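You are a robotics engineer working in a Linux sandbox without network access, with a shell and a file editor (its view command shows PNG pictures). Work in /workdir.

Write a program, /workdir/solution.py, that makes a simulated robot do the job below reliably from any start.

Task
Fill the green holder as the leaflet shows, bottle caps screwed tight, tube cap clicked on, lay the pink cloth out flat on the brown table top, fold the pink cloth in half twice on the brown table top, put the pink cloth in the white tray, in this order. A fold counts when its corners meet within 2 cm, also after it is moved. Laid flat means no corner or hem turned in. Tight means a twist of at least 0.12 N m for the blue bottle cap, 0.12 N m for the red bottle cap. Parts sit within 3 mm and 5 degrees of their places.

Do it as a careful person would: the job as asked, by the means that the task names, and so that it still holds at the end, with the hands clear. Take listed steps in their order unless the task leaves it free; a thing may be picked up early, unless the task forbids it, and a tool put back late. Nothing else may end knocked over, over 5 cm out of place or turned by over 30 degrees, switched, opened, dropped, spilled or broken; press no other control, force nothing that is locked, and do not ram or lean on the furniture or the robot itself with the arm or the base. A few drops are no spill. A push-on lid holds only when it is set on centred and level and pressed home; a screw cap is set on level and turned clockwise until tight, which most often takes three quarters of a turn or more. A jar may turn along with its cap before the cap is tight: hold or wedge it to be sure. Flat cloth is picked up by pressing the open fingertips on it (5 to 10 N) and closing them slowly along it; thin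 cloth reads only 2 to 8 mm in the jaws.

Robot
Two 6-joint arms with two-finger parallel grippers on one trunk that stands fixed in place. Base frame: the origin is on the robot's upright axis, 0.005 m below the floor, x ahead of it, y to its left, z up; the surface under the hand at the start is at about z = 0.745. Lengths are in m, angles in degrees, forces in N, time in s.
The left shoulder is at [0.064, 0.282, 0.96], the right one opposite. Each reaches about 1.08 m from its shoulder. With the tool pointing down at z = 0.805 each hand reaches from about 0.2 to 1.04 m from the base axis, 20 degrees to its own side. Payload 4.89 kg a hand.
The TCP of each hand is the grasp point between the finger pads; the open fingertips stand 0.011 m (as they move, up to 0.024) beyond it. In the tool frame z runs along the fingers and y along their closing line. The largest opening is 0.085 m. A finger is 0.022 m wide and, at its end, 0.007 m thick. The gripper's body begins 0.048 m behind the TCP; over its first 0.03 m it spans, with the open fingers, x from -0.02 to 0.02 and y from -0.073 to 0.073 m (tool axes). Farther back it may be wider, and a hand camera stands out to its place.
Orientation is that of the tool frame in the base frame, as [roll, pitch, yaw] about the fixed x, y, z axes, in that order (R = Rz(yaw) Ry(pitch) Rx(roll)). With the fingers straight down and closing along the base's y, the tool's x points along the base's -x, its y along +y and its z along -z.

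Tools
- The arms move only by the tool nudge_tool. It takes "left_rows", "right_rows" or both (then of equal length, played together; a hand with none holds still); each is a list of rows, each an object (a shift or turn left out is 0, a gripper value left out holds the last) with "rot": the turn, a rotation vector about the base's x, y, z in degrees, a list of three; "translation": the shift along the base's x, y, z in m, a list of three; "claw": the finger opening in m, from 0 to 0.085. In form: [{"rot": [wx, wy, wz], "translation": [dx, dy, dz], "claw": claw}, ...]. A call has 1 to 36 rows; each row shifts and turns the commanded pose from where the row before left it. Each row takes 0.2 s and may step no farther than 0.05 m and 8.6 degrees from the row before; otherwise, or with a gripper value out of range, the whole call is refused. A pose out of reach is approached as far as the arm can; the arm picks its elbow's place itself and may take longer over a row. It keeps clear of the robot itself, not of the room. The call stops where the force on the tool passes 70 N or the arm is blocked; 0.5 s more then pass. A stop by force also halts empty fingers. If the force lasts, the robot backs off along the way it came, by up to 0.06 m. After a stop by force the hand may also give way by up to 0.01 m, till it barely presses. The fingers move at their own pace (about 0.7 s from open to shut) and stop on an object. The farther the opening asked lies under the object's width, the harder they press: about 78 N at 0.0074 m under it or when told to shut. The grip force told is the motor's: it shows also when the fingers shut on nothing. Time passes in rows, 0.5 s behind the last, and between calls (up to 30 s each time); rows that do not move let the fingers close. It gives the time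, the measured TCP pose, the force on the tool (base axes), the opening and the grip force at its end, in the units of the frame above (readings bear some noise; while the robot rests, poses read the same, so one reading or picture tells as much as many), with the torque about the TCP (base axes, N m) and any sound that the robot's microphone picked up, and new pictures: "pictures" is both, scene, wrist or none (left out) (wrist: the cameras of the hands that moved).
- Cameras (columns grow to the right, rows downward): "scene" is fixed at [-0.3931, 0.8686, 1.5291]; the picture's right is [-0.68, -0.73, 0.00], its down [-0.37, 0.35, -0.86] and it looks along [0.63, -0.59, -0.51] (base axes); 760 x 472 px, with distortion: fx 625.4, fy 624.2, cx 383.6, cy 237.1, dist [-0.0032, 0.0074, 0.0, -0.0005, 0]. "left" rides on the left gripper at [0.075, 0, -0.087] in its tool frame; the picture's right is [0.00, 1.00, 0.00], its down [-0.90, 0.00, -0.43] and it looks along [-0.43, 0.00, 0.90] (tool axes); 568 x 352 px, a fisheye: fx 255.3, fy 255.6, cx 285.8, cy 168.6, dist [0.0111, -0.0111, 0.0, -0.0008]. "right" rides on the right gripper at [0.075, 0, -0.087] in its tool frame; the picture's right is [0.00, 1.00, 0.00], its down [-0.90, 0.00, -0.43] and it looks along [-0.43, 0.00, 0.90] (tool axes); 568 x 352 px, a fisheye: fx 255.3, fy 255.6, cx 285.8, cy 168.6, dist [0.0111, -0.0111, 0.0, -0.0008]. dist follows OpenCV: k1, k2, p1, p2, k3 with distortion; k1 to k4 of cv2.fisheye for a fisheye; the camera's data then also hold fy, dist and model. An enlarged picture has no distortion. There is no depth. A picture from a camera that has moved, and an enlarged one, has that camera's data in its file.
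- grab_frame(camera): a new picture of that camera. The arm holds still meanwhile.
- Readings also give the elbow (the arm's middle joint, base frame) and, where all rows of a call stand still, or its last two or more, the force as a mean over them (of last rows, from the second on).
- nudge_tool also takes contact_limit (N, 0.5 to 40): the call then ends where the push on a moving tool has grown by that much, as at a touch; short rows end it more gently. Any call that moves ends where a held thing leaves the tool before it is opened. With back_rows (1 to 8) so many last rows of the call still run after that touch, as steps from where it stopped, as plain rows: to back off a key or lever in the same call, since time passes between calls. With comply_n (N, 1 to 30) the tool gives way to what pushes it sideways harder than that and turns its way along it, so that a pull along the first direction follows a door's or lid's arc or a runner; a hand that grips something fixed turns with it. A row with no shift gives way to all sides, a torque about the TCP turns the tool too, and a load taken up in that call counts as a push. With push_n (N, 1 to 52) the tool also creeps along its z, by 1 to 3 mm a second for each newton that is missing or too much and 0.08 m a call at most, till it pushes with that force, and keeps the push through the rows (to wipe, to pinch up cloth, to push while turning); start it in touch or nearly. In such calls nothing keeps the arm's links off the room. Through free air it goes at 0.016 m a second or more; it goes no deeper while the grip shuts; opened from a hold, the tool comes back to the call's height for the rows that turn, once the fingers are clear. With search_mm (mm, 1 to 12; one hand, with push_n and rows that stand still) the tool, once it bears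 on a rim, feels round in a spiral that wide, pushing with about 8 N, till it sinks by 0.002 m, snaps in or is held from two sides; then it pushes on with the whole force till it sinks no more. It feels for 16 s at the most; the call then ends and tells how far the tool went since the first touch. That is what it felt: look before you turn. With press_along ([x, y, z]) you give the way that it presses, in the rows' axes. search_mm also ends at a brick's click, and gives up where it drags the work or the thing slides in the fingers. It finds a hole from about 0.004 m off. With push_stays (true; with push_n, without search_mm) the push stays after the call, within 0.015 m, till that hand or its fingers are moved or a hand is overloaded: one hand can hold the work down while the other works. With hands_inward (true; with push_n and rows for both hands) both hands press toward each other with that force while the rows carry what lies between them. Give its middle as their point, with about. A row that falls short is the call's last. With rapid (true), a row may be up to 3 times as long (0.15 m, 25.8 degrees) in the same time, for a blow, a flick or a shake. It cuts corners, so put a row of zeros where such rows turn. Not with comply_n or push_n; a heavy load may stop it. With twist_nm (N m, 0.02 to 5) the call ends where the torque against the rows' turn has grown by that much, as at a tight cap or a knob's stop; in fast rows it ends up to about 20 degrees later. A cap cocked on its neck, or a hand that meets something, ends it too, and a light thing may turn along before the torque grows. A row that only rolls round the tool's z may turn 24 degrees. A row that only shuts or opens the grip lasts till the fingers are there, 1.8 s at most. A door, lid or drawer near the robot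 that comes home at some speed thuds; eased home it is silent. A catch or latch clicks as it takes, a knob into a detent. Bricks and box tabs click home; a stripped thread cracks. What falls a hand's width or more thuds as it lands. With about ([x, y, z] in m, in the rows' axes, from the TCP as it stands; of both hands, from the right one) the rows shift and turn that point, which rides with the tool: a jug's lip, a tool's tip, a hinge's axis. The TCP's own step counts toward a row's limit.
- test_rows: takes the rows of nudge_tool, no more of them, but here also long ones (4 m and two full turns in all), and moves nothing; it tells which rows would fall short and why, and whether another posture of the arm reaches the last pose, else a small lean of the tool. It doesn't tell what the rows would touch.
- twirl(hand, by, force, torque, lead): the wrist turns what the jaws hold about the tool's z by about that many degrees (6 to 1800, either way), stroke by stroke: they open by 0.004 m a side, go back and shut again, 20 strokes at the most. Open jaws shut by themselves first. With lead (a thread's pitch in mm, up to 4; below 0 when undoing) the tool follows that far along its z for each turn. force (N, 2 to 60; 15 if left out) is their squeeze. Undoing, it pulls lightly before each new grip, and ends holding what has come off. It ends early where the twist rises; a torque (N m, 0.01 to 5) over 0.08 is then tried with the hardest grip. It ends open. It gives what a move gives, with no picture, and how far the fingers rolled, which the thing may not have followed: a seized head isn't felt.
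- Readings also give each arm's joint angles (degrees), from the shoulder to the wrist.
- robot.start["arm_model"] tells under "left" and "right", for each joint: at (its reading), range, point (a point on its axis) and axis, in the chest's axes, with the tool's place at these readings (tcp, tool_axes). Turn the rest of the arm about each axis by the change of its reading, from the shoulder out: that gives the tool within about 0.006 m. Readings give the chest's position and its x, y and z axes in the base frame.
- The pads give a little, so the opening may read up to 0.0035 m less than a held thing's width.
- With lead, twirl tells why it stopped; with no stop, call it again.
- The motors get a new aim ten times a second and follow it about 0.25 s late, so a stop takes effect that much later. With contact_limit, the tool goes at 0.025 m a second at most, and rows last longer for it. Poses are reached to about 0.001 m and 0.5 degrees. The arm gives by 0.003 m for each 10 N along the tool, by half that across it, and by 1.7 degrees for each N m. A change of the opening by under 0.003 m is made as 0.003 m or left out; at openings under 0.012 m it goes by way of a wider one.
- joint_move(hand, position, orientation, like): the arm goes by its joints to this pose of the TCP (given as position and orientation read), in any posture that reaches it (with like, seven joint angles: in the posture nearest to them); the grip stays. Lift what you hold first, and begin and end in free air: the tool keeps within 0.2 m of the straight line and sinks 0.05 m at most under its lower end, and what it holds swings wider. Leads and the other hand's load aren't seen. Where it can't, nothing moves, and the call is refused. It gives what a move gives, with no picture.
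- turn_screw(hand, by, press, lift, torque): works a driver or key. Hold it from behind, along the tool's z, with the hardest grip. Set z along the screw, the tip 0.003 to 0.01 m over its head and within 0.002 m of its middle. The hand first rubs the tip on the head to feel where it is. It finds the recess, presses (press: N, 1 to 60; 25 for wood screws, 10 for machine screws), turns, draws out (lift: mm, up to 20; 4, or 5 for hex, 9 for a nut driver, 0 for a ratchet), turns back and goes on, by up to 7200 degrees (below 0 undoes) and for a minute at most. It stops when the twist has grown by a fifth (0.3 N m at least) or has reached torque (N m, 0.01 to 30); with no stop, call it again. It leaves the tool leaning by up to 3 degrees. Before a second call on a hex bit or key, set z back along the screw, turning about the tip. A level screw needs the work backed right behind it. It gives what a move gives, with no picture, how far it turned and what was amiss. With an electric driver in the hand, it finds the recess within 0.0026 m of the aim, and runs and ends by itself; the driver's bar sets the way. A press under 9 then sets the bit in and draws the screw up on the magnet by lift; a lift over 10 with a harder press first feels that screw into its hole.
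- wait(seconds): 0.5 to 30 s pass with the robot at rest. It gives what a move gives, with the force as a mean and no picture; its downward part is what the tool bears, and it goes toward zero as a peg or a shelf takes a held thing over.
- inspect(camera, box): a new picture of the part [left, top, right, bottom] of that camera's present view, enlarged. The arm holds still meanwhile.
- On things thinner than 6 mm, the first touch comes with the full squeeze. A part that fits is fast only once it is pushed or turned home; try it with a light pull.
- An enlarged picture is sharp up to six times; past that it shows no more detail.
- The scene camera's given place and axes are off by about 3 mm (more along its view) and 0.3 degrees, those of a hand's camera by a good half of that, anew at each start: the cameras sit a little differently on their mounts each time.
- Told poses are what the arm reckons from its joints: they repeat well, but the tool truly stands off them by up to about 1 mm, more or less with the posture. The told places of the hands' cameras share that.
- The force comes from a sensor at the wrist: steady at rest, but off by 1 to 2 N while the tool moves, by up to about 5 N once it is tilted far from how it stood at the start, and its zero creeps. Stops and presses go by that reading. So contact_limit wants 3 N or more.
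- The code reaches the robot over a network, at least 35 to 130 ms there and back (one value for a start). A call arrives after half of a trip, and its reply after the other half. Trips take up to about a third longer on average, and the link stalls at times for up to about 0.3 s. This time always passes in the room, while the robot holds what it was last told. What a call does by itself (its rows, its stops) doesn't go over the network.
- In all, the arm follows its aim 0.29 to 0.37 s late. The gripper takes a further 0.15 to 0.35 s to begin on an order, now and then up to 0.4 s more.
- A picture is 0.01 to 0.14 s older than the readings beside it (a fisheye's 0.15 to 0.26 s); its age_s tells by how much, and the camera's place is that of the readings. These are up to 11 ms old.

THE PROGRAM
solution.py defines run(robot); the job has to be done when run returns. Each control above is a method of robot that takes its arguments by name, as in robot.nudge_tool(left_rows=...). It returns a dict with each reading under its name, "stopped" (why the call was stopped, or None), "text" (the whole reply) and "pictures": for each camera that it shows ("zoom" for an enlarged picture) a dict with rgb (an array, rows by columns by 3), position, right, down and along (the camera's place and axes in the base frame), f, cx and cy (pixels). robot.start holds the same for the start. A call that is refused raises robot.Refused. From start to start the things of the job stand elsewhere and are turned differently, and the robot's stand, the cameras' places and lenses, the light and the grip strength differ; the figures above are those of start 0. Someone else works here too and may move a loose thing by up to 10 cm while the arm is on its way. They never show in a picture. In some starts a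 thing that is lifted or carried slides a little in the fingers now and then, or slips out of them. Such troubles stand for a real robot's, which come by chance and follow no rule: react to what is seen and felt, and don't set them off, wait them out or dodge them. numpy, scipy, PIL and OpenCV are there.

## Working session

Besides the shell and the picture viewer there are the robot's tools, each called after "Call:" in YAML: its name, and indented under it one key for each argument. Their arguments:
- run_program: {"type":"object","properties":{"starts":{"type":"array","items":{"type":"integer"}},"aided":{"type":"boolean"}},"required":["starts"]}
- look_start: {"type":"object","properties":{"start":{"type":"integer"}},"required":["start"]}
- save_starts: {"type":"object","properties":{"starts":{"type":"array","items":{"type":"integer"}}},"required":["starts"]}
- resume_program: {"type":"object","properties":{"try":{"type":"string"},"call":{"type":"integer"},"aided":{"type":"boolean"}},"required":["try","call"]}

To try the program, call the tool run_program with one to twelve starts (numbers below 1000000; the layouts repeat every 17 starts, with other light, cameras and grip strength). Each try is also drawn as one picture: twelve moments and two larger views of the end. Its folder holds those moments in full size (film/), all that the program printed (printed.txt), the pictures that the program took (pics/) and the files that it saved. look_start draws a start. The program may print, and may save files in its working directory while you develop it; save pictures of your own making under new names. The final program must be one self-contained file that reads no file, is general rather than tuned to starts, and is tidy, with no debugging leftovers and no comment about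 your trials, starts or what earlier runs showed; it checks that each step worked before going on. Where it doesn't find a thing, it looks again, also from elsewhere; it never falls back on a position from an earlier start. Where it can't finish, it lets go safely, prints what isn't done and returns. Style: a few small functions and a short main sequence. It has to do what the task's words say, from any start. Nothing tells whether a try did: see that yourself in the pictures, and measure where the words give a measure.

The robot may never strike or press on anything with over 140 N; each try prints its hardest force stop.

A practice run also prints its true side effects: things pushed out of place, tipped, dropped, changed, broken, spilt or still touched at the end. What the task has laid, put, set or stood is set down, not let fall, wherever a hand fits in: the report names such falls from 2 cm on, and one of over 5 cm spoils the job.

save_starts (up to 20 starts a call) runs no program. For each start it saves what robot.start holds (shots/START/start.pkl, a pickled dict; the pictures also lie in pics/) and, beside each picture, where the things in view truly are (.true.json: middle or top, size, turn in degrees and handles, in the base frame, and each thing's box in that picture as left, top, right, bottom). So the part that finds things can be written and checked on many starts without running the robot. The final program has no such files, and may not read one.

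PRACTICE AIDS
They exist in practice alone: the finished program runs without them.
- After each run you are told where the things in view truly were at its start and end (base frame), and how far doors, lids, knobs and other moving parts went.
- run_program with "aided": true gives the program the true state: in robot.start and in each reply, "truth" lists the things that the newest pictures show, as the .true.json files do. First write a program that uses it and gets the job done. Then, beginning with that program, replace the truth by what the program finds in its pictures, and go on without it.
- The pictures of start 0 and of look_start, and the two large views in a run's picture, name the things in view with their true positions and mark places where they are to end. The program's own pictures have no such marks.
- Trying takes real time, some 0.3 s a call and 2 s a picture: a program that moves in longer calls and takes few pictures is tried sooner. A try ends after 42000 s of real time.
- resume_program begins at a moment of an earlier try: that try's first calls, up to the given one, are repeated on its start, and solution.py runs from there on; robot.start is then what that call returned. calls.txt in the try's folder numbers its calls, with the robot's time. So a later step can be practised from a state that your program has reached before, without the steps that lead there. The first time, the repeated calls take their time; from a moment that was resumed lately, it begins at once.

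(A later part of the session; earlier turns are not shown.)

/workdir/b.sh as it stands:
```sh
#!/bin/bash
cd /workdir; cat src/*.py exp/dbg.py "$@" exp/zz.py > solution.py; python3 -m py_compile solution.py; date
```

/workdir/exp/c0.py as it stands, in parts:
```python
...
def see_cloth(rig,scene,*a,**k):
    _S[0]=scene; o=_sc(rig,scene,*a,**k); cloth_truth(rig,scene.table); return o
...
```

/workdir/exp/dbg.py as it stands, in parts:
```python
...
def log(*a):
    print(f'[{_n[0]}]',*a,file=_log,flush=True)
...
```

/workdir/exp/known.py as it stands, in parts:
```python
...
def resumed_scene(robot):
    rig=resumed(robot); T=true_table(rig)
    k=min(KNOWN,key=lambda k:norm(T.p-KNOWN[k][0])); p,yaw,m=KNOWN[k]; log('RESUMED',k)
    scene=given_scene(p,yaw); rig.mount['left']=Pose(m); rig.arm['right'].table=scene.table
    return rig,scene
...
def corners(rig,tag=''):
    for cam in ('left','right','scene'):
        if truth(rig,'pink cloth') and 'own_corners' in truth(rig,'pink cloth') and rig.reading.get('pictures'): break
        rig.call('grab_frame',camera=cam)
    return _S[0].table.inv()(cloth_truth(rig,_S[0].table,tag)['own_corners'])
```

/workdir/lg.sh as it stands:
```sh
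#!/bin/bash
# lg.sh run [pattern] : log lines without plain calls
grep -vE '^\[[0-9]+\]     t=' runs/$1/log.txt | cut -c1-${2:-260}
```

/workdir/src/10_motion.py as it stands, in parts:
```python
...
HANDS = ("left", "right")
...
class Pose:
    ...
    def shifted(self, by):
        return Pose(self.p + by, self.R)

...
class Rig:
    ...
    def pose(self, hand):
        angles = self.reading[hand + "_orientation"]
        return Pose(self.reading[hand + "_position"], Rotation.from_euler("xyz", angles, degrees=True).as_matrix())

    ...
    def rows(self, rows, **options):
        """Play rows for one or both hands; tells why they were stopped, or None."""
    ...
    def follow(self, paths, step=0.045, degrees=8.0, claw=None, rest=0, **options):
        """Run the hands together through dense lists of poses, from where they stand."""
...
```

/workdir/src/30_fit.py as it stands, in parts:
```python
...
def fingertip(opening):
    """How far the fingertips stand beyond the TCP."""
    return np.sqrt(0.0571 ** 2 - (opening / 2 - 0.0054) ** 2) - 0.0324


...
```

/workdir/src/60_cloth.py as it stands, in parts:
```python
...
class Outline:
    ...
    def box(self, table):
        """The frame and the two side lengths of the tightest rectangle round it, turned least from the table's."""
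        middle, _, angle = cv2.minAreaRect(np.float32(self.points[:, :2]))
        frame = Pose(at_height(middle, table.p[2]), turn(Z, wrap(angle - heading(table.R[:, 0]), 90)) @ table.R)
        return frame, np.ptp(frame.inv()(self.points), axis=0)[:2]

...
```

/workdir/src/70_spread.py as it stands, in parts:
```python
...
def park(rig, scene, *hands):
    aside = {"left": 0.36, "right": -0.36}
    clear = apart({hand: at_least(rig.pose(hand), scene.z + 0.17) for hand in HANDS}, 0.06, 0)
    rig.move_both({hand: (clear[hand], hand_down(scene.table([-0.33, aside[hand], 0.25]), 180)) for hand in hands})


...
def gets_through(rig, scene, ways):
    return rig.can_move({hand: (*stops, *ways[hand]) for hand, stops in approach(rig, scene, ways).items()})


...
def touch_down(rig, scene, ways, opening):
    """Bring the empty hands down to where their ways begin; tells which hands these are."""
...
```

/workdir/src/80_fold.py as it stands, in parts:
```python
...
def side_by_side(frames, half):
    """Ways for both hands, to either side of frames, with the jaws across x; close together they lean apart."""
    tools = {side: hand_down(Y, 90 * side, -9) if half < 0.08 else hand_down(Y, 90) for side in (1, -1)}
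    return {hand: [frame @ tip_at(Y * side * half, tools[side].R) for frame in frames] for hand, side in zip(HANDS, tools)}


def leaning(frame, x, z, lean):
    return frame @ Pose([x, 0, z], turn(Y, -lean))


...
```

View /workdir/m.png

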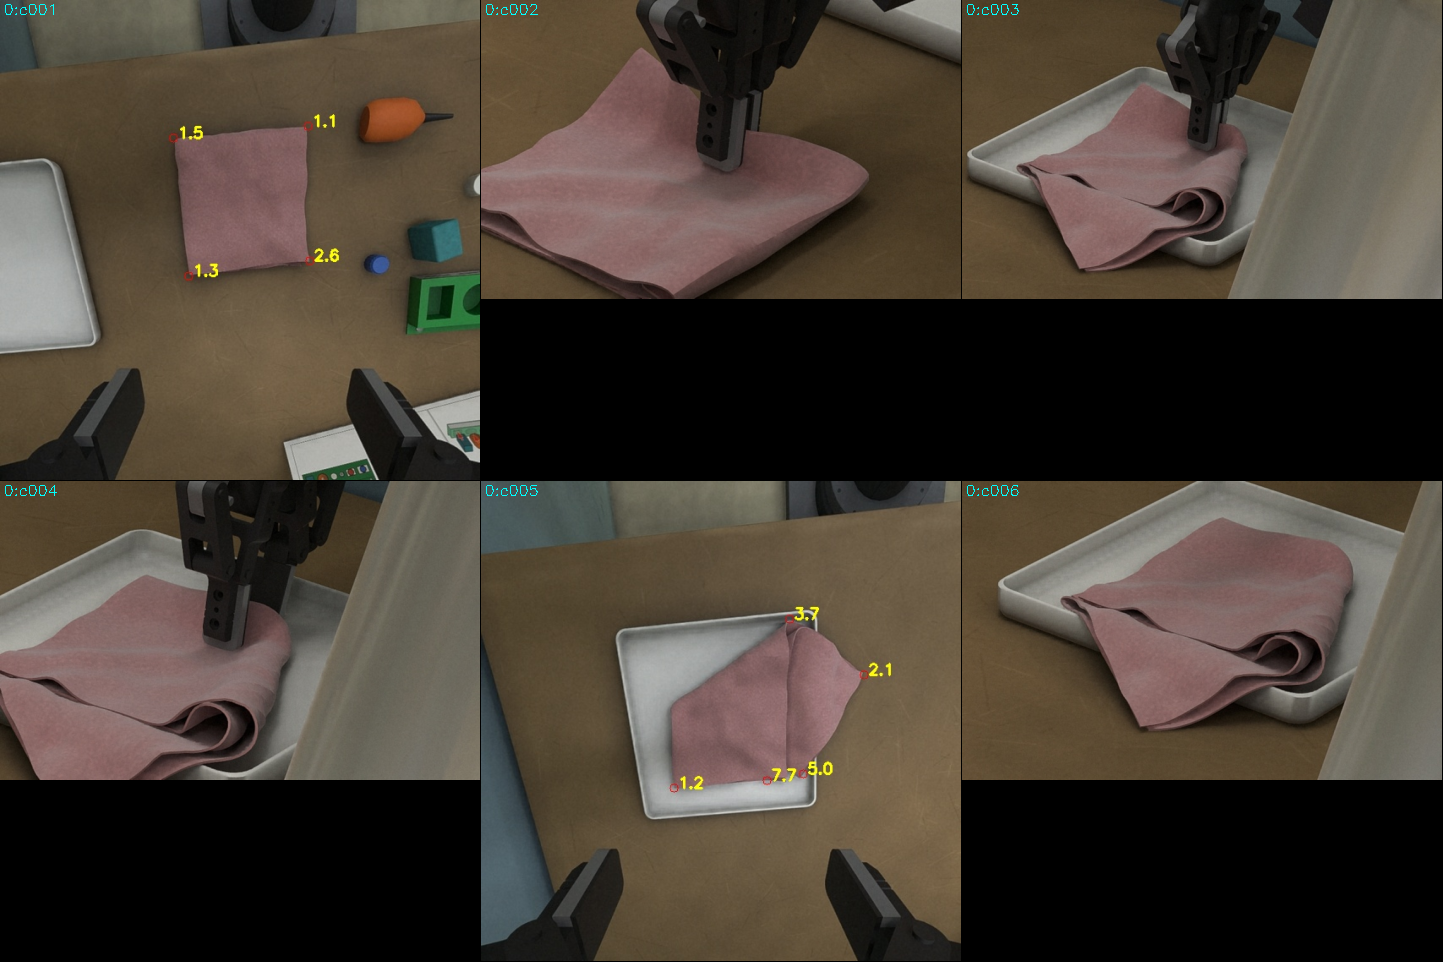

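```bash
cd /workdir && grep -E "CLOTH" runs/064_start10/log.txt | cut -c1-150 | sed -n 4,12p; head -3 runs/064_start10/calls.txt; sed -n '257,262p' runs/064_start10/calls.txt; tail -1 runs/064_start10/calls.txt; cat > exp/g7.py <<'E'
def rel(rig,c0,tag):
    c=corners(rig); log('MOVED',tag,((c-c0)*1000).round().astype(int)[np.argsort(_z0[0])].tolist()); return c
_z0=[]
def slide(rig,scene,frame,sign,force,by=.03,step=.003):
    ways=side_by_side([leaning(frame,sign*.055,.006,0)],.055)
    touch_down(rig,scene,gets_through(rig,scene,ways) and ways,0)
    rig.rows({h:[{}]*3+[{'translation':(frame.R[:,0]*sign*step).tolist()}]*round(by/step)+[{}] for h in HANDS},push_n=force,press_along=[0,0,-1])
    log('F',rig.force('left'),rig.force('right'),[round(rig.pose(h)(Z*fingertip(0))[2]-scene.z,4) for h in HANDS])
    rig.follow({h:[rig.pose(h).shifted(Z*.05)] for h in HANDS},step=.02,pictures='scene')
    return frame.shifted(frame.R[:,0]*sign*by)
def run(robot):
    rig,scene=resumed_scene(robot)
    frame,sides=see_cloth(rig,scene).box(scene.table); c=corners(rig); _z0.append(c[:,2])
    for sign,force in ((-1,3),(1,3),(-1,10),(1,10),(-1,25),(1,25)):
        frame=slide(rig,scene,frame,sign,force); c=rel(rig,c,(sign,force))
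    park(rig,scene,*HANDS); see_cloth(rig,scene)
E
./b.sh exp/k0.py exp/c0.py exp/h1.py exp/res.py exp/known.py exp/g7.py
```

```text
[35] CLOTH  [[-0.071, 0.097, 0.008], [-0.063, 0.097, 0.007], [-0.072, 0.098, 0.005], [-0.068, 0.097, 0.005]] 0.27 0.755
[37] CLOTH  [[-0.071, 0.097, 0.008], [-0.063, 0.097, 0.007], [-0.072, 0.098, 0.005], [-0.068, 0.097, 0.005]] 0.27 0.755
[45] CLOTH in [[-0.071, 0.097, 0.007], [-0.063, 0.097, 0.007], [-0.071, 0.098, 0.004], [-0.068, 0.097, 0.004]] 0.25 0.766
[48] CLOTH hang [[-0.048, 0.102, 0.039], [-0.042, 0.088, 0.013], [-0.046, 0.091, 0.013], [-0.05, 0.093, 0.024]] 0.07 0.9
[54] CLOTH  [[-0.084, 0.099, 0.006], [-0.064, 0.086, 0.009], [-0.068, 0.091, 0.002], [-0.083, 0.095, 0.002]] 0.26 0.765
[61] CLOTH in [[-0.084, 0.099, 0.006], [-0.064, 0.086, 0.008], [-0.067, 0.091, 0.002], [-0.083, 0.094, 0.002]] 0.25 0.763
[64] CLOTH hang [[-0.039, 0.092, 0.045], [-0.032, 0.079, 0.019], [-0.037, 0.089, 0.018], [-0.039, 0.074, 0.017]] 0.07 0.906
[70] CLOTH  [[-0.095, 0.096, 0.007], [-0.071, 0.081, 0.012], [-0.072, 0.092, 0.004], [-0.067, 0.079, 0.005]] 0.26 0.768
[77] CLOTH in [[-0.095, 0.096, 0.007], [-0.071, 0.081, 0.012], [-0.072, 0.092, 0.004], [-0.067, 0.079, 0.004]] 0.26 0.767
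1 1.5 s nudge_tool
2 1.6 s inspect
3 4.2 s nudge_tool
257 675.2 s nudge_tool
258 678.9 s nudge_tool
259 681.8 s nudge_tool
260 681.8 s inspect
261 683.0 s nudge_tool
262 683.1 s inspect
327 842.6 s inspect
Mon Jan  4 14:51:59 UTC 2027
```

Call:
resume_program:
  try: "runs/064_start10"
  call: 260
  aided: true

```text
start 10: the program ran to its end; ended at 747 s after 36 calls; force stops 0; side effects: none; picture: runs/065_start10/film.png
truly, at the start (base frame, m): cleaner dropper bottle middle [0.646, 0.278, 0.777], turned -122.0 degrees; anti-static dropper bottle middle [0.571, 0.332, 0.777], turned -171.0 degrees; yellow dusting brush middle [0.522, 0.293, 0.744], turned 90.0 degrees; purple swab tube middle [0.527, 0.206, 0.773], turned 81.0 degrees; orange dust blower middle [0.648, -0.017, 0.783], turned -34.0 degrees; teal polishing block middle [0.588, 0.444, 0.763], turned 143.0 degrees; blue bottle cap middle [0.576, 0.174, 0.748], turned -175.0 degrees; red bottle cap middle [0.555, 0.037, 0.748], turned -148.0 degrees; white tube cap middle [0.656, 0.124, 0.745], turned 1.0 degrees; pink cloth middle [0.658, -0.137, 0.753], its own corners [[0.667, -0.08, 0.738], [0.727, -0.158, 0.738], [0.715, -0.253, 0.738], [0.602, -0.123, 0.742]], 29% lying open; brown table top top [0.774, -0.081, 0.737], turned -93.0 degrees; tray top [0.607, -0.403, 0.741], turned -93.0 degrees; white tray middle [0.607, -0.403, 0.747], turned -93.0 degrees; wiping kit leaflet middle [0.914, 0.103, 0.869], turned -92.0 degrees
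truly, at the end (base frame, m): cleaner dropper bottle middle [0.734, 0.335, 0.781], turned -91.0 degrees; anti-static dropper bottle middle [0.732, 0.289, 0.781], turned -92.0 degrees; yellow dusting brush middle [0.73, 0.255, 0.798], turned 103.0 degrees; purple swab tube middle [0.729, 0.225, 0.777], turned 21.0 degrees; orange dust blower middle [0.727, 0.183, 0.787], turned -68.0 degrees; teal polishing block middle [0.724, 0.136, 0.767], turned 87.0 degrees; blue bottle cap middle [0.734, 0.335, 0.815], turned -70.0 degrees; red bottle cap middle [0.732, 0.289, 0.815], turned -32.0 degrees; white tube cap middle [0.729, 0.225, 0.811], turned -61.0 degrees; pink cloth middle [0.636, -0.064, 0.741], its own corners [[0.692, 0.018, 0.741], [0.705, 0.004, 0.743], [0.699, 0.011, 0.74], [0.7, 0.01, 0.739]], 27% lying open; brown table top top [0.774, -0.081, 0.737], turned -93.0 degrees; tray top [0.607, -0.403, 0.741], turned -93.0 degrees; white tray middle [0.607, -0.403, 0.747], turned -93.0 degrees; wiping kit leaflet middle [0.914, 0.103, 0.869], turned -92.0 degrees
```

```bash
cd /workdir; ./lg.sh 065_start10 160 | grep -E "MOVED|\] F |CLOTH|CRASH"; grep push_n runs/065_start10/log.txt | cut -c1-120
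```

```text
[2] CLOTH  [[-0.071, 0.097, 0.008], [-0.063, 0.097, 0.007], [-0.072, 0.098, 0.005], [-0.068, 0.097, 0.005]] 0.27 0.755
[2] CLOTH  [[-0.071, 0.097, 0.008], [-0.063, 0.097, 0.007], [-0.072, 0.098, 0.005], [-0.068, 0.097, 0.005]] 0.27 0.755
[6] F [2.7 0.4 2.6] [1.8 0.  3.1] [np.float64(0.0059), np.float64(0.0063)]
[7] CLOTH  [[-0.102, 0.1, 0.008], [-0.092, 0.1, 0.008], [-0.097, 0.104, 0.005], [-0.093, 0.102, 0.006]] 0.26 0.752
[7] MOVED (-1, 3) [[-25, 6, 1], [-24, 6, 0], [-29, 4, 1], [-31, 2, 0]]
[11] F [-0.3  1.1  1.9] [-1.5  0.2  3.6] [np.float64(0.0058), np.float64(0.0052)]
[12] CLOTH  [[-0.073, 0.098, 0.008], [-0.075, 0.099, 0.007], [-0.086, 0.104, 0.004], [-0.082, 0.102, 0.003]] 0.26 0.749
[12] MOVED (1, 3) [[11, 0, -3], [11, 0, -1], [17, -1, -1], [29, -2, 0]]
[16] F [ 5.1  0.5 10.4] [4.1 0.2 8.9] [np.float64(0.005), np.float64(0.0056)]
[17] CLOTH  [[-0.103, 0.098, 0.008], [-0.097, 0.094, 0.008], [-0.101, 0.101, 0.004], [-0.097, 0.099, 0.004]] 0.26 0.752
[17] MOVED (-1, 10) [[-15, -3, 1], [-16, -3, 0], [-22, -5, 1], [-30, 0, 0]]
[21] F [-2.6 -0.1  9. ] [-3.   1.   9.2] [np.float64(0.003), np.float64(0.0051)]
[22] CLOTH  [[-0.083, 0.095, 0.008], [-0.087, 0.096, 0.006], [-0.095, 0.101, 0.004], [-0.094, 0.101, 0.002]] 0.26 0.75
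[22] MOVED (1, 10) [[3, 2, -2], [6, 0, 0], [10, 1, -2], [20, -3, 0]]
[26] F [10.8  0.2 23.3] [10.  -0.8 23.9] [np.float64(0.002), np.float64(0.005)]
[27] CLOTH  [[-0.114, 0.096, 0.006], [-0.096, 0.082, 0.009], [-0.1, 0.088, 0.005], [-0.099, 0.088, 0.004]] 0.27 0.759
[27] MOVED (-1, 25) [[-4, -13, 2], [-4, -13, 1], [-9, -13, 3], [-31, 1, -2]]
[31] F [-9.9  0.7 25.8] [-8.9  1.3 23.7] [np.float64(0.0034), np.float64(0.0052)]
[32] CLOTH  [[-0.085, 0.095, 0.005], [-0.071, 0.081, 0.007], [-0.078, 0.088, 0.004], [-0.077, 0.087, 0.003]] 0.27 0.757
[32] MOVED (1, 25) [[22, -1, -1], [22, 0, -1], [25, -1, -2], [29, -2, -1]]
[35] CLOTH  [[-0.085, 0.095, 0.005], [-0.071, 0.081, 0.007], [-0.078, 0.088, 0.004], [-0.077, 0.087, 0.003]] 0.27 0.757
[6]     t=693.6 w=219 nudge {'push_n': 3, 'press_along': [0, 0, -1]} l:[0.5524, 0.0163, 0.7659] [179.8, 9.1, 86.7] F[2.7
[11]     t=702.8 w=250 nudge {'push_n': 3, 'press_along': [0, 0, -1]} l:[0.6924, 0.0074, 0.7658] [180.0, 8.9, 87.2] F[-0
[16]     t=712.1 w=278 nudge {'push_n': 10, 'press_along': [0, 0, -1]} l:[0.555, 0.0162, 0.765] [179.6, 9.2, 87.1] F[5.1
[21]     t=721.1 w=310 nudge {'push_n': 10, 'press_along': [0, 0, -1]} l:[0.691, 0.0073, 0.763] [-179.9, 9.2, 86.8] F[-2
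[26]     t=730.2 w=344 nudge {'push_n': 25, 'press_along': [0, 0, -1]} l:[0.5581, 0.0146, 0.762] [178.6, 9.5, 86.7] F[10
[31]     t=739.4 w=377 nudge {'push_n': 25, 'press_along': [0, 0, -1]} l:[0.6906, 0.0058, 0.7634] [-179.9, 9.1, 86.8] F[
```

```bash
cd /workdir && wc -l src/*.py && ls exp runs | head -150
```

```text
  235 src/10_motion.py
   99 src/20_vision.py
  144 src/30_fit.py
  256 src/40_scene.py
  423 src/50_kit.py
   89 src/60_cloth.py
  253 src/70_spread.py
  147 src/80_fold.py
   16 src/90_run.py
 1662 total
exp:
c0.py
cap.py
cl.py
dbg.py
e1.py
e2.py
e3.py
e4.py
e5.py
e6.py
e7.py
e8.py
f1.py
f2.py
f3.py
f4.py
f5.py
f6.py
f7.py
f8.py
f9.py
fx.py
g1.py
g2.py
g3.py
g4.py
g5.py
g6.py
g7.py
h1.py
h2.py
h3.py
h4.py
k0.py
known.py
lib0.py
res.py
zz.py

runs:
002_start2
004_start7
005_start7
006_start13
006_start5
006_start6
006_start8
007_start5
007_start6
008_start13
008_start4
008_start5
008_start6
009_start16
010_start0
010_start16
010_start20
010_start3
010_start45
010_start7
011_start0
011_start45
011_start7
012_start0
013_start0
014_start0
014_start16
014_start22
014_start7
015_start1
015_start2
015_start3
015_start4
015_start5
015_start6
015_start8
015_start9
016_start5
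017_start5
018_start1
018_start10
018_start11
018_start12
018_start2
018_start3
018_start4
018_start6
018_start8
018_start9
019_start10
019_start3
020_start5
021_start5
022_start5
023_start5
023_start6
023_start8
024_start5
025_start0
026_start0
027_start0
028_start0
029_start0
030_start0
031_start0
032_start0
033_start0
034_start0
035_start0
036_start0
037_start0
038_start0
039_start0
040_start0
041_start0
042_start0
043_start0
044_start0
045_start0
046_start0
047_start0
047_start10
047_start11
047_start13
047_start14
047_start15
047_start16
047_start6
047_start7
047_start9
048_start0
049_start10
050_start10
051_start10
052_start10
053_start10
054_start10
055_start10
056_start18
057_start18
058_start18
059_start32
060_start16
060_start3
061_start0
061_start1
061_start12
061_start16
061_start6
```

```bash
cd /workdir && cat src/10_motion.py src/20_vision.py
```

```text
"""Fill the wiping-kit holder, then spread the pink cloth, fold it twice and lay it in the tray."""
import functools
import itertools
from dataclasses import dataclass

import cv2
import numpy as np
from scipy import ndimage
from scipy.optimize import least_squares, minimize
from scipy.spatial import ConvexHull, KDTree
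from scipy.spatial.transform import Rotation

HANDS = ("left", "right")
X, Y, Z = np.eye(3)
DOWN = np.diag([-1.0, 1.0, -1.0])
OPEN = 0.085


class Trouble(Exception):
    """A step did not work out."""


# ---------------------------------------------------------------- geometry

def unit(v):
    v = np.asarray(v, float)
    return v / np.maximum(np.linalg.norm(v, axis=-1, keepdims=True), 1e-12)


def norm(v):
    return np.linalg.norm(v, axis=-1)


def turn(axis, degrees):
    return Rotation.from_rotvec(unit(axis) * np.radians(degrees)).as_matrix()


def rotvec(matrix):
    return Rotation.from_matrix(matrix).as_rotvec(degrees=True)


def heading(v):
    return np.degrees(np.arctan2(v[1], v[0]))


def level(degrees):
    return np.array([np.cos(np.radians(degrees)), np.sin(np.radians(degrees)), 0.0])


def wrap(degrees, period=360):
    return (degrees + period / 2) % period - period / 2


def at_height(point, z):
    return np.array([point[0], point[1], z])


class Pose:
    """A rigid frame: position p and rotation matrix R."""

    def __init__(self, p=(0, 0, 0), R=None):
        self.p = np.array(p, float)
        self.R = np.eye(3) if R is None else np.array(R, float)

    def __matmul__(self, other):
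        return Pose(self(other.p), self.R @ other.R)

    def __call__(self, points):
        return np.asarray(points, float) @ self.R.T + self.p

    def inv(self):
        return Pose(-self.p @ self.R, self.R.T)

    def shifted(self, by):
        return Pose(self.p + by, self.R)

    def varied(self, step):
        """Shifted by step[:3] and turned about its origin by the rotation vector step[3:]."""
        return Pose(self.p + step[:3], Rotation.from_rotvec(step[3:]).as_matrix() @ self.R)

    def toward(self, other, share):
        spin = Rotation.from_matrix(other.R @ self.R.T).as_rotvec()
        return self.varied(np.r_[other.p - self.p, spin] * share)


def hand_down(point, camera_side, lean=0.0):
    """Fingers down at a point, the camera toward a heading; lean tips the wrist away from the camera."""
    return Pose(point, turn(Z, camera_side + 180) @ turn(Y, lean) @ DOWN)


# ---------------------------------------------------------------- arms

class Arm:
    """Closed-form reach and wrist roll of one arm, with the elbow up."""

    def __init__(self, model, chest):
        points, axes = np.array(model["point"]) + chest, np.array(model["axis"])
        gap = lambda a, b, axis: norm(np.cross(b - a, unit(axis)))
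        self.base = at_height(points[0], points[1][2])
        self.longest = gap(points[1], points[3], axes[1]) + gap(points[3], points[4], axes[1])
        self.offset = (points[5] - self.base) @ unit(axes[1])
        self.wrist = gap(points[5], points[6], axes[6])
        self.flange = gap(points[5], model["tcp"] + chest, axes[5])
        self.table = None

    def wrist_links(self, p, along):
        """The axis of the middle wrist joint, and the three wrist joints' places up to the forearm's end."""
        centre = p - self.flange * along
        out = centre - self.base
        across = level(heading(out) + 90 - np.degrees(np.arcsin(np.clip(self.offset / norm(out[:2]), -1, 1))))
        axis = np.cross(along, across)
        return axis, centre - np.cumsum([0 * Z, self.wrist * unit(axis), self.offset * across], axis=0)

    def wrist_points(self, pose):
        """Points all round the wrist's housings."""
        joints = self.wrist_links(pose.p, pose.R[:, 2])[1]
        line = np.linspace(joints[:-1], joints[1:], 5).reshape(-1, 1, 3)
        return (line + 0.062 * unit(list(itertools.product((-1, 0, 1), repeat=3)))).reshape(-1, 3)

    def roll(self, pose):
        back = -self.wrist_links(pose.p, pose.R[:, 2])[0]
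        return np.degrees(np.arctan2(np.cross(back, pose.R[:, 0]) @ pose.R[:, 2], back @ pose.R[:, 0]))

    def reaches(self, pose):
        """Whether the pose is in reach, with the wrist short of the wall at the table's right end."""
        axis, joints = self.wrist_links(pose.p, pose.R[:, 2])
        if self.table and self.table.inv()(joints)[:, 1].min() < -0.515:
            return False
        return 0.2 < norm(joints[2] - self.base) < self.longest - 0.006 and norm(axis) > 0.35 and abs(self.roll(pose)) < 171

    def within_reach(self, pose):
        """The pose, drawn toward the arm's base if it lies too far out."""
        for _ in range(3):
            excess = norm(self.wrist_links(pose.p, pose.R[:, 2])[1][2] - self.base) - self.longest + 0.004
            if excess > 0:
                pose = pose.shifted(unit(at_height(self.base - pose.p, 0)) * excess)
        return pose

    def between(self, start, end, share):
        """A pose on the way from start to end that keeps the wrist roll inside its range."""
        p = start.p + (end.p - start.p) * share
        along = unit(start.R[:, 2] * (1 - share) + end.R[:, 2] * share)
        roll = self.roll(start) * (1 - share) + self.roll(end) * share
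        x = turn(along, roll) @ -unit(self.wrist_links(p, along)[0])
        return Pose(p, np.c_[x, np.cross(along, x), along])


def resample(paths, step, degrees):
    """Spread rows evenly over dense paths (one per hand), so that no row is longer than asked."""
    lengths = [[max(norm(b.p - a.p) / step, norm(rotvec(b.R @ a.R.T)) / degrees)
                for a, b in zip(path, path[1:])] for path in paths.values()]
    run = np.r_[0, np.cumsum(np.max(lengths, axis=0) + 1e-9)]
    marks = np.interp(np.linspace(0, run[-1], int(np.ceil(run[-1])) + 1), run, np.arange(len(run)))
    index = np.minimum(marks.astype(int), len(run) - 2)
    return {hand: [path[i].toward(path[i + 1], mark - i) for i, mark in zip(index, marks)]
            for hand, path in paths.items()}


def rows_along(path):
    return [{"translation": (b.p - a.p).tolist(), "rot": rotvec(b.R @ a.R.T).tolist()} for a, b in zip(path, path[1:])]


class Rig:
    """The robot with its latest readings, and moves given as poses."""

    def __init__(self, robot):
        self.robot = robot
        self.reading = dict(robot.start)
        chest = np.array(robot.start["chest position"])
        self.arm = {hand: Arm(robot.start["arm_model"][hand], chest) for hand in HANDS}
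        self.mount, self.browns, self.heard = {hand: Pose() for hand in HANDS}, {}, ""

    def call(self, control, **arguments):
        reply = getattr(self.robot, control)(**arguments)
        self.reading.update(reply)
        self.heard += str(reply.get("heard", ""))
        return reply

    def pose(self, hand):
        angles = self.reading[hand + "_orientation"]
        return Pose(self.reading[hand + "_position"], Rotation.from_euler("xyz", angles, degrees=True).as_matrix())

    def width(self, hand):
        return self.reading[hand + "_gripper_width"]

    def force(self, hand):
        return np.array(self.reading[hand + "_wrist_force"])

    def rows(self, rows, **options):
        """Play rows for one or both hands; tells why they were stopped, or None."""
        for first in range(0, max(map(len, rows.values())), 36):
            part = {hand + "_rows": each[first:first + 36] for hand, each in rows.items()}
            reply = self.call("nudge_tool", **part, **options)
            if reply["stopped"] or "out of reach" in reply["text"]:
                return reply["stopped"] or "out of reach"
        return None

    def follow(self, paths, step=0.045, degrees=8.0, claw=None, rest=0, **options):
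        """Run the hands together through dense lists of poses, from where they stand."""
        paths = resample({hand: [self.pose(hand)] + list(path) for hand, path in paths.items()}, step, degrees)
        rows = {hand: rows_along([start, *map(self.arm[hand].within_reach, way)]) + [{}] * rest
                for hand, (start, *way) in paths.items()}
        if claw is not None:
            for each in rows.values():
                each[0]["claw"] = float(min(claw, OPEN))
        return self.rows(rows, **options)

    def route(self, hand, *stops):
        legs = zip((self.pose(hand),) + stops, stops)
        return [self.arm[hand].between(a, b, share) for a, b in legs for share in np.linspace(0, 1, 13)[1:]]

    def move(self, hand, *stops, **options):
        return self.follow({hand: self.route(hand, *stops)}, **options)

    def move_both(self, stops, **options):
        return self.follow({hand: self.route(hand, *each) for hand, each in stops.items()}, **options)

    def shift(self, hand, by, **options):
        return self.follow({hand: [self.pose(hand).shifted(by)]}, **options)

    def can_move(self, stops):
        """Whether the arms would get through the poses, with arms and hands clear of each other."""
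        routes = {hand: self.route(hand, *each) for hand, each in stops.items()}
        pairs = zip(*(routes.get(hand, itertools.repeat(self.pose(hand))) for hand in HANDS))
        if min(hand_gap(left.inv() @ right) for left, right in pairs) < 0.006:
            return False
        skip = 4 if max(map(len, stops.values())) <= 12 else 6
        rows = {hand + "_rows": rows_along(([self.pose(hand)] + route)[::skip]) for hand, route in routes.items()}
        try:
            return "fall short" not in self.robot.test_rows(**rows)["text"]
        except self.robot.Refused:
            return False

    def grip(self, hands, width, **options):
        return self.rows({hand: [{"claw": float(np.clip(width, 0, OPEN))}] for hand in hands}, **options)


# ---------------------------------------------------------------- pictures

# Hues as (log red/green, log blue/green), counted from the hue of the brown table top; shade deepens them.
HUES = {"brown": [(0, 0), (-0.04, 0.06)], "white": [(-0.22, 0.24), (-0.17, 0.13), (-0.28, 0.08)],
        "pink": [(0.03, 0.32), (0.1, 0.23)], "yellow": [(-0.06, -0.55), (0, -1.1)], "orange": [(0.48, -0.62), (0.5, -1.0)],
        "red": [(0.5, 0.2), (0.85, -0.15), (0.92, -0.55)], "purple": [(0.08, 0.7), (0.33, 1.05)],
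        "blue": [(-0.52, 0.65), (-0.7, 0.85)], "teal": [(-0.83, 0.28)], "green": [(-0.55, -0.05), (-0.95, -0.3)]}
COLOURS = list(HUES) + ["black"]
CAMERA = Pose([0.075, 0, -0.087], np.c_[Y, unit([-0.9026, 0, -0.4305]), unit([-0.4305, 0, 0.9026])])
FREE_VIEW = 17.0


class View:
    """An enlarged (distortion-free) picture of a hand camera, with the colour of each pixel."""

    def __init__(self, rig, hand, picture):
        self.mount, self.hand = rig.mount, hand
        self.tool, self.opening = rig.pose(hand), rig.width(hand)
        axes = np.c_[picture["right"], picture["down"], picture["along"]]
        self.told = Pose(picture["position"], Rotation.from_matrix(axes).as_matrix())
        self.f, self.middle = picture["f"], np.array([picture["cx"], picture["cy"]])
        self.rgb = np.asarray(picture["rgb"], np.float32)
        self.shape = self.rgb.shape[:2]
        self.hidden = shadow(self, self.tool, fingers(self.opening))
        self.classify(rig.browns)

    @property
    def camera(self):
        return self.told @ self.mount[self.hand]

    def classify(self, browns):
        logs = np.log(cv2.GaussianBlur(self.rgb, (0, 0), 1.0) + 4)
        tones = np.dstack([logs[..., [0, 2]] - logs[..., [1]], logs.mean(axis=2)])
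        some = tones[::4, ::4][self.hidden[::4, ::4] == 0]
        brown = browns.get(self.hand, np.array([0.2, -0.28, 4.5]))
        for reach in (0.1, 0.08) if self.hand in browns else (0.2, 0.14, 0.1, 0.08):
            near = (norm(some[:, :2] - brown[:2]) < reach) & (some[:, 2] > 3.7)
            if near.mean() > 0.06:
                brown = np.median(some[near], axis=0)
        if near.mean() > 0.35:
            browns[self.hand] = brown
        self.hue, self.light = np.float32(tones - brown)[..., :2], tones[..., 2] - brown[2]
        gaps = [np.min([norm(self.hue - np.float32(hue)) for hue in hues], axis=0) for hues in HUES.values()]
        self.colours = np.argmin(gaps, axis=0)
        dark = self.light < np.where(self.mask("white"), -0.55, -1.0)
        self.colours[dark & self.mask("brown", "white", "pink")] = COLOURS.index("black")

    def mask(self, *names):
        return np.isin(self.colours, [COLOURS.index(name) for name in names])

    def pixels(self, points):
        local = self.camera.inv()(points)
        return local[..., :2] / np.maximum(local[..., 2:], 1e-3) * self.f + self.middle

    def on_plane(self, pixels, z):
        camera = self.camera
        rays = np.c_[(np.reshape(pixels, (-1, 2)) - self.middle) / self.f, np.ones(np.size(pixels) // 2)] @ camera.R.T
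        return camera.p + rays * (z - camera.p[2]) / np.minimum(rays[:, 2:], -0.02)

    def holds(self, pixels, margin=2):
        return np.all((pixels >= margin) & (pixels < np.array(self.shape[::-1]) - 1 - margin), axis=-1)


def picture(rig, hand, points):
    """An enlarged picture that takes in the given points, as far as the camera sees them."""
    lens = rig.robot.start["pictures"][hand]
    local = (rig.pose(hand) @ CAMERA).inv()(points)
    angle = np.minimum(np.arctan2(norm(local[:, :2]), local[:, 2]), 1.0)
    spots = unit(local[:, :2]) * angle[:, None] * lens["f"] + [lens["cx"], lens["cy"]]
    size = np.array(lens["rgb"].shape[1::-1])
    low = np.clip(spots.min(axis=0), 0, size - 60)
    high = np.clip(spots.max(axis=0), low + 60, size)
    reply = rig.call("inspect", camera=hand, box=[int(v) for v in (*low, *high)])
    return View(rig, hand, reply["pictures"]["zoom"])


def ring(centre, radius):
    return np.array([centre + radius * level(angle) for angle in range(0, 360, 30)])


def viewpoint(arm, target, height, side=180.0):
    """A reachable hand pose whose camera sees the target, clear of the fingers, from about overhead."""
    for back in np.arange(0, 0.6, 0.02):
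        eye = target + height * Z + back * unit(at_height(arm.base - target, 0))
        along = unit(target - eye)
        right = unit(np.cross(along, level(side)))
        pose = Pose(eye, turn(right, -FREE_VIEW) @ np.c_[right, np.cross(along, right), along]) @ CAMERA.inv()
        if arm.reaches(pose):
            return pose
    raise Trouble("a place to look at is out of reach")


def outlines(mask, least):
    """Outer contours of the mask's patches of at least so many pixels, the largest first."""
    found = cv2.findContours(mask.astype(np.uint8), cv2.RETR_EXTERNAL, cv2.CHAIN_APPROX_NONE)[0]
    found = sorted(found, key=cv2.contourArea, reverse=True)
    return [each[:, 0].astype(float) for each in found if cv2.contourArea(each) >= least]
```

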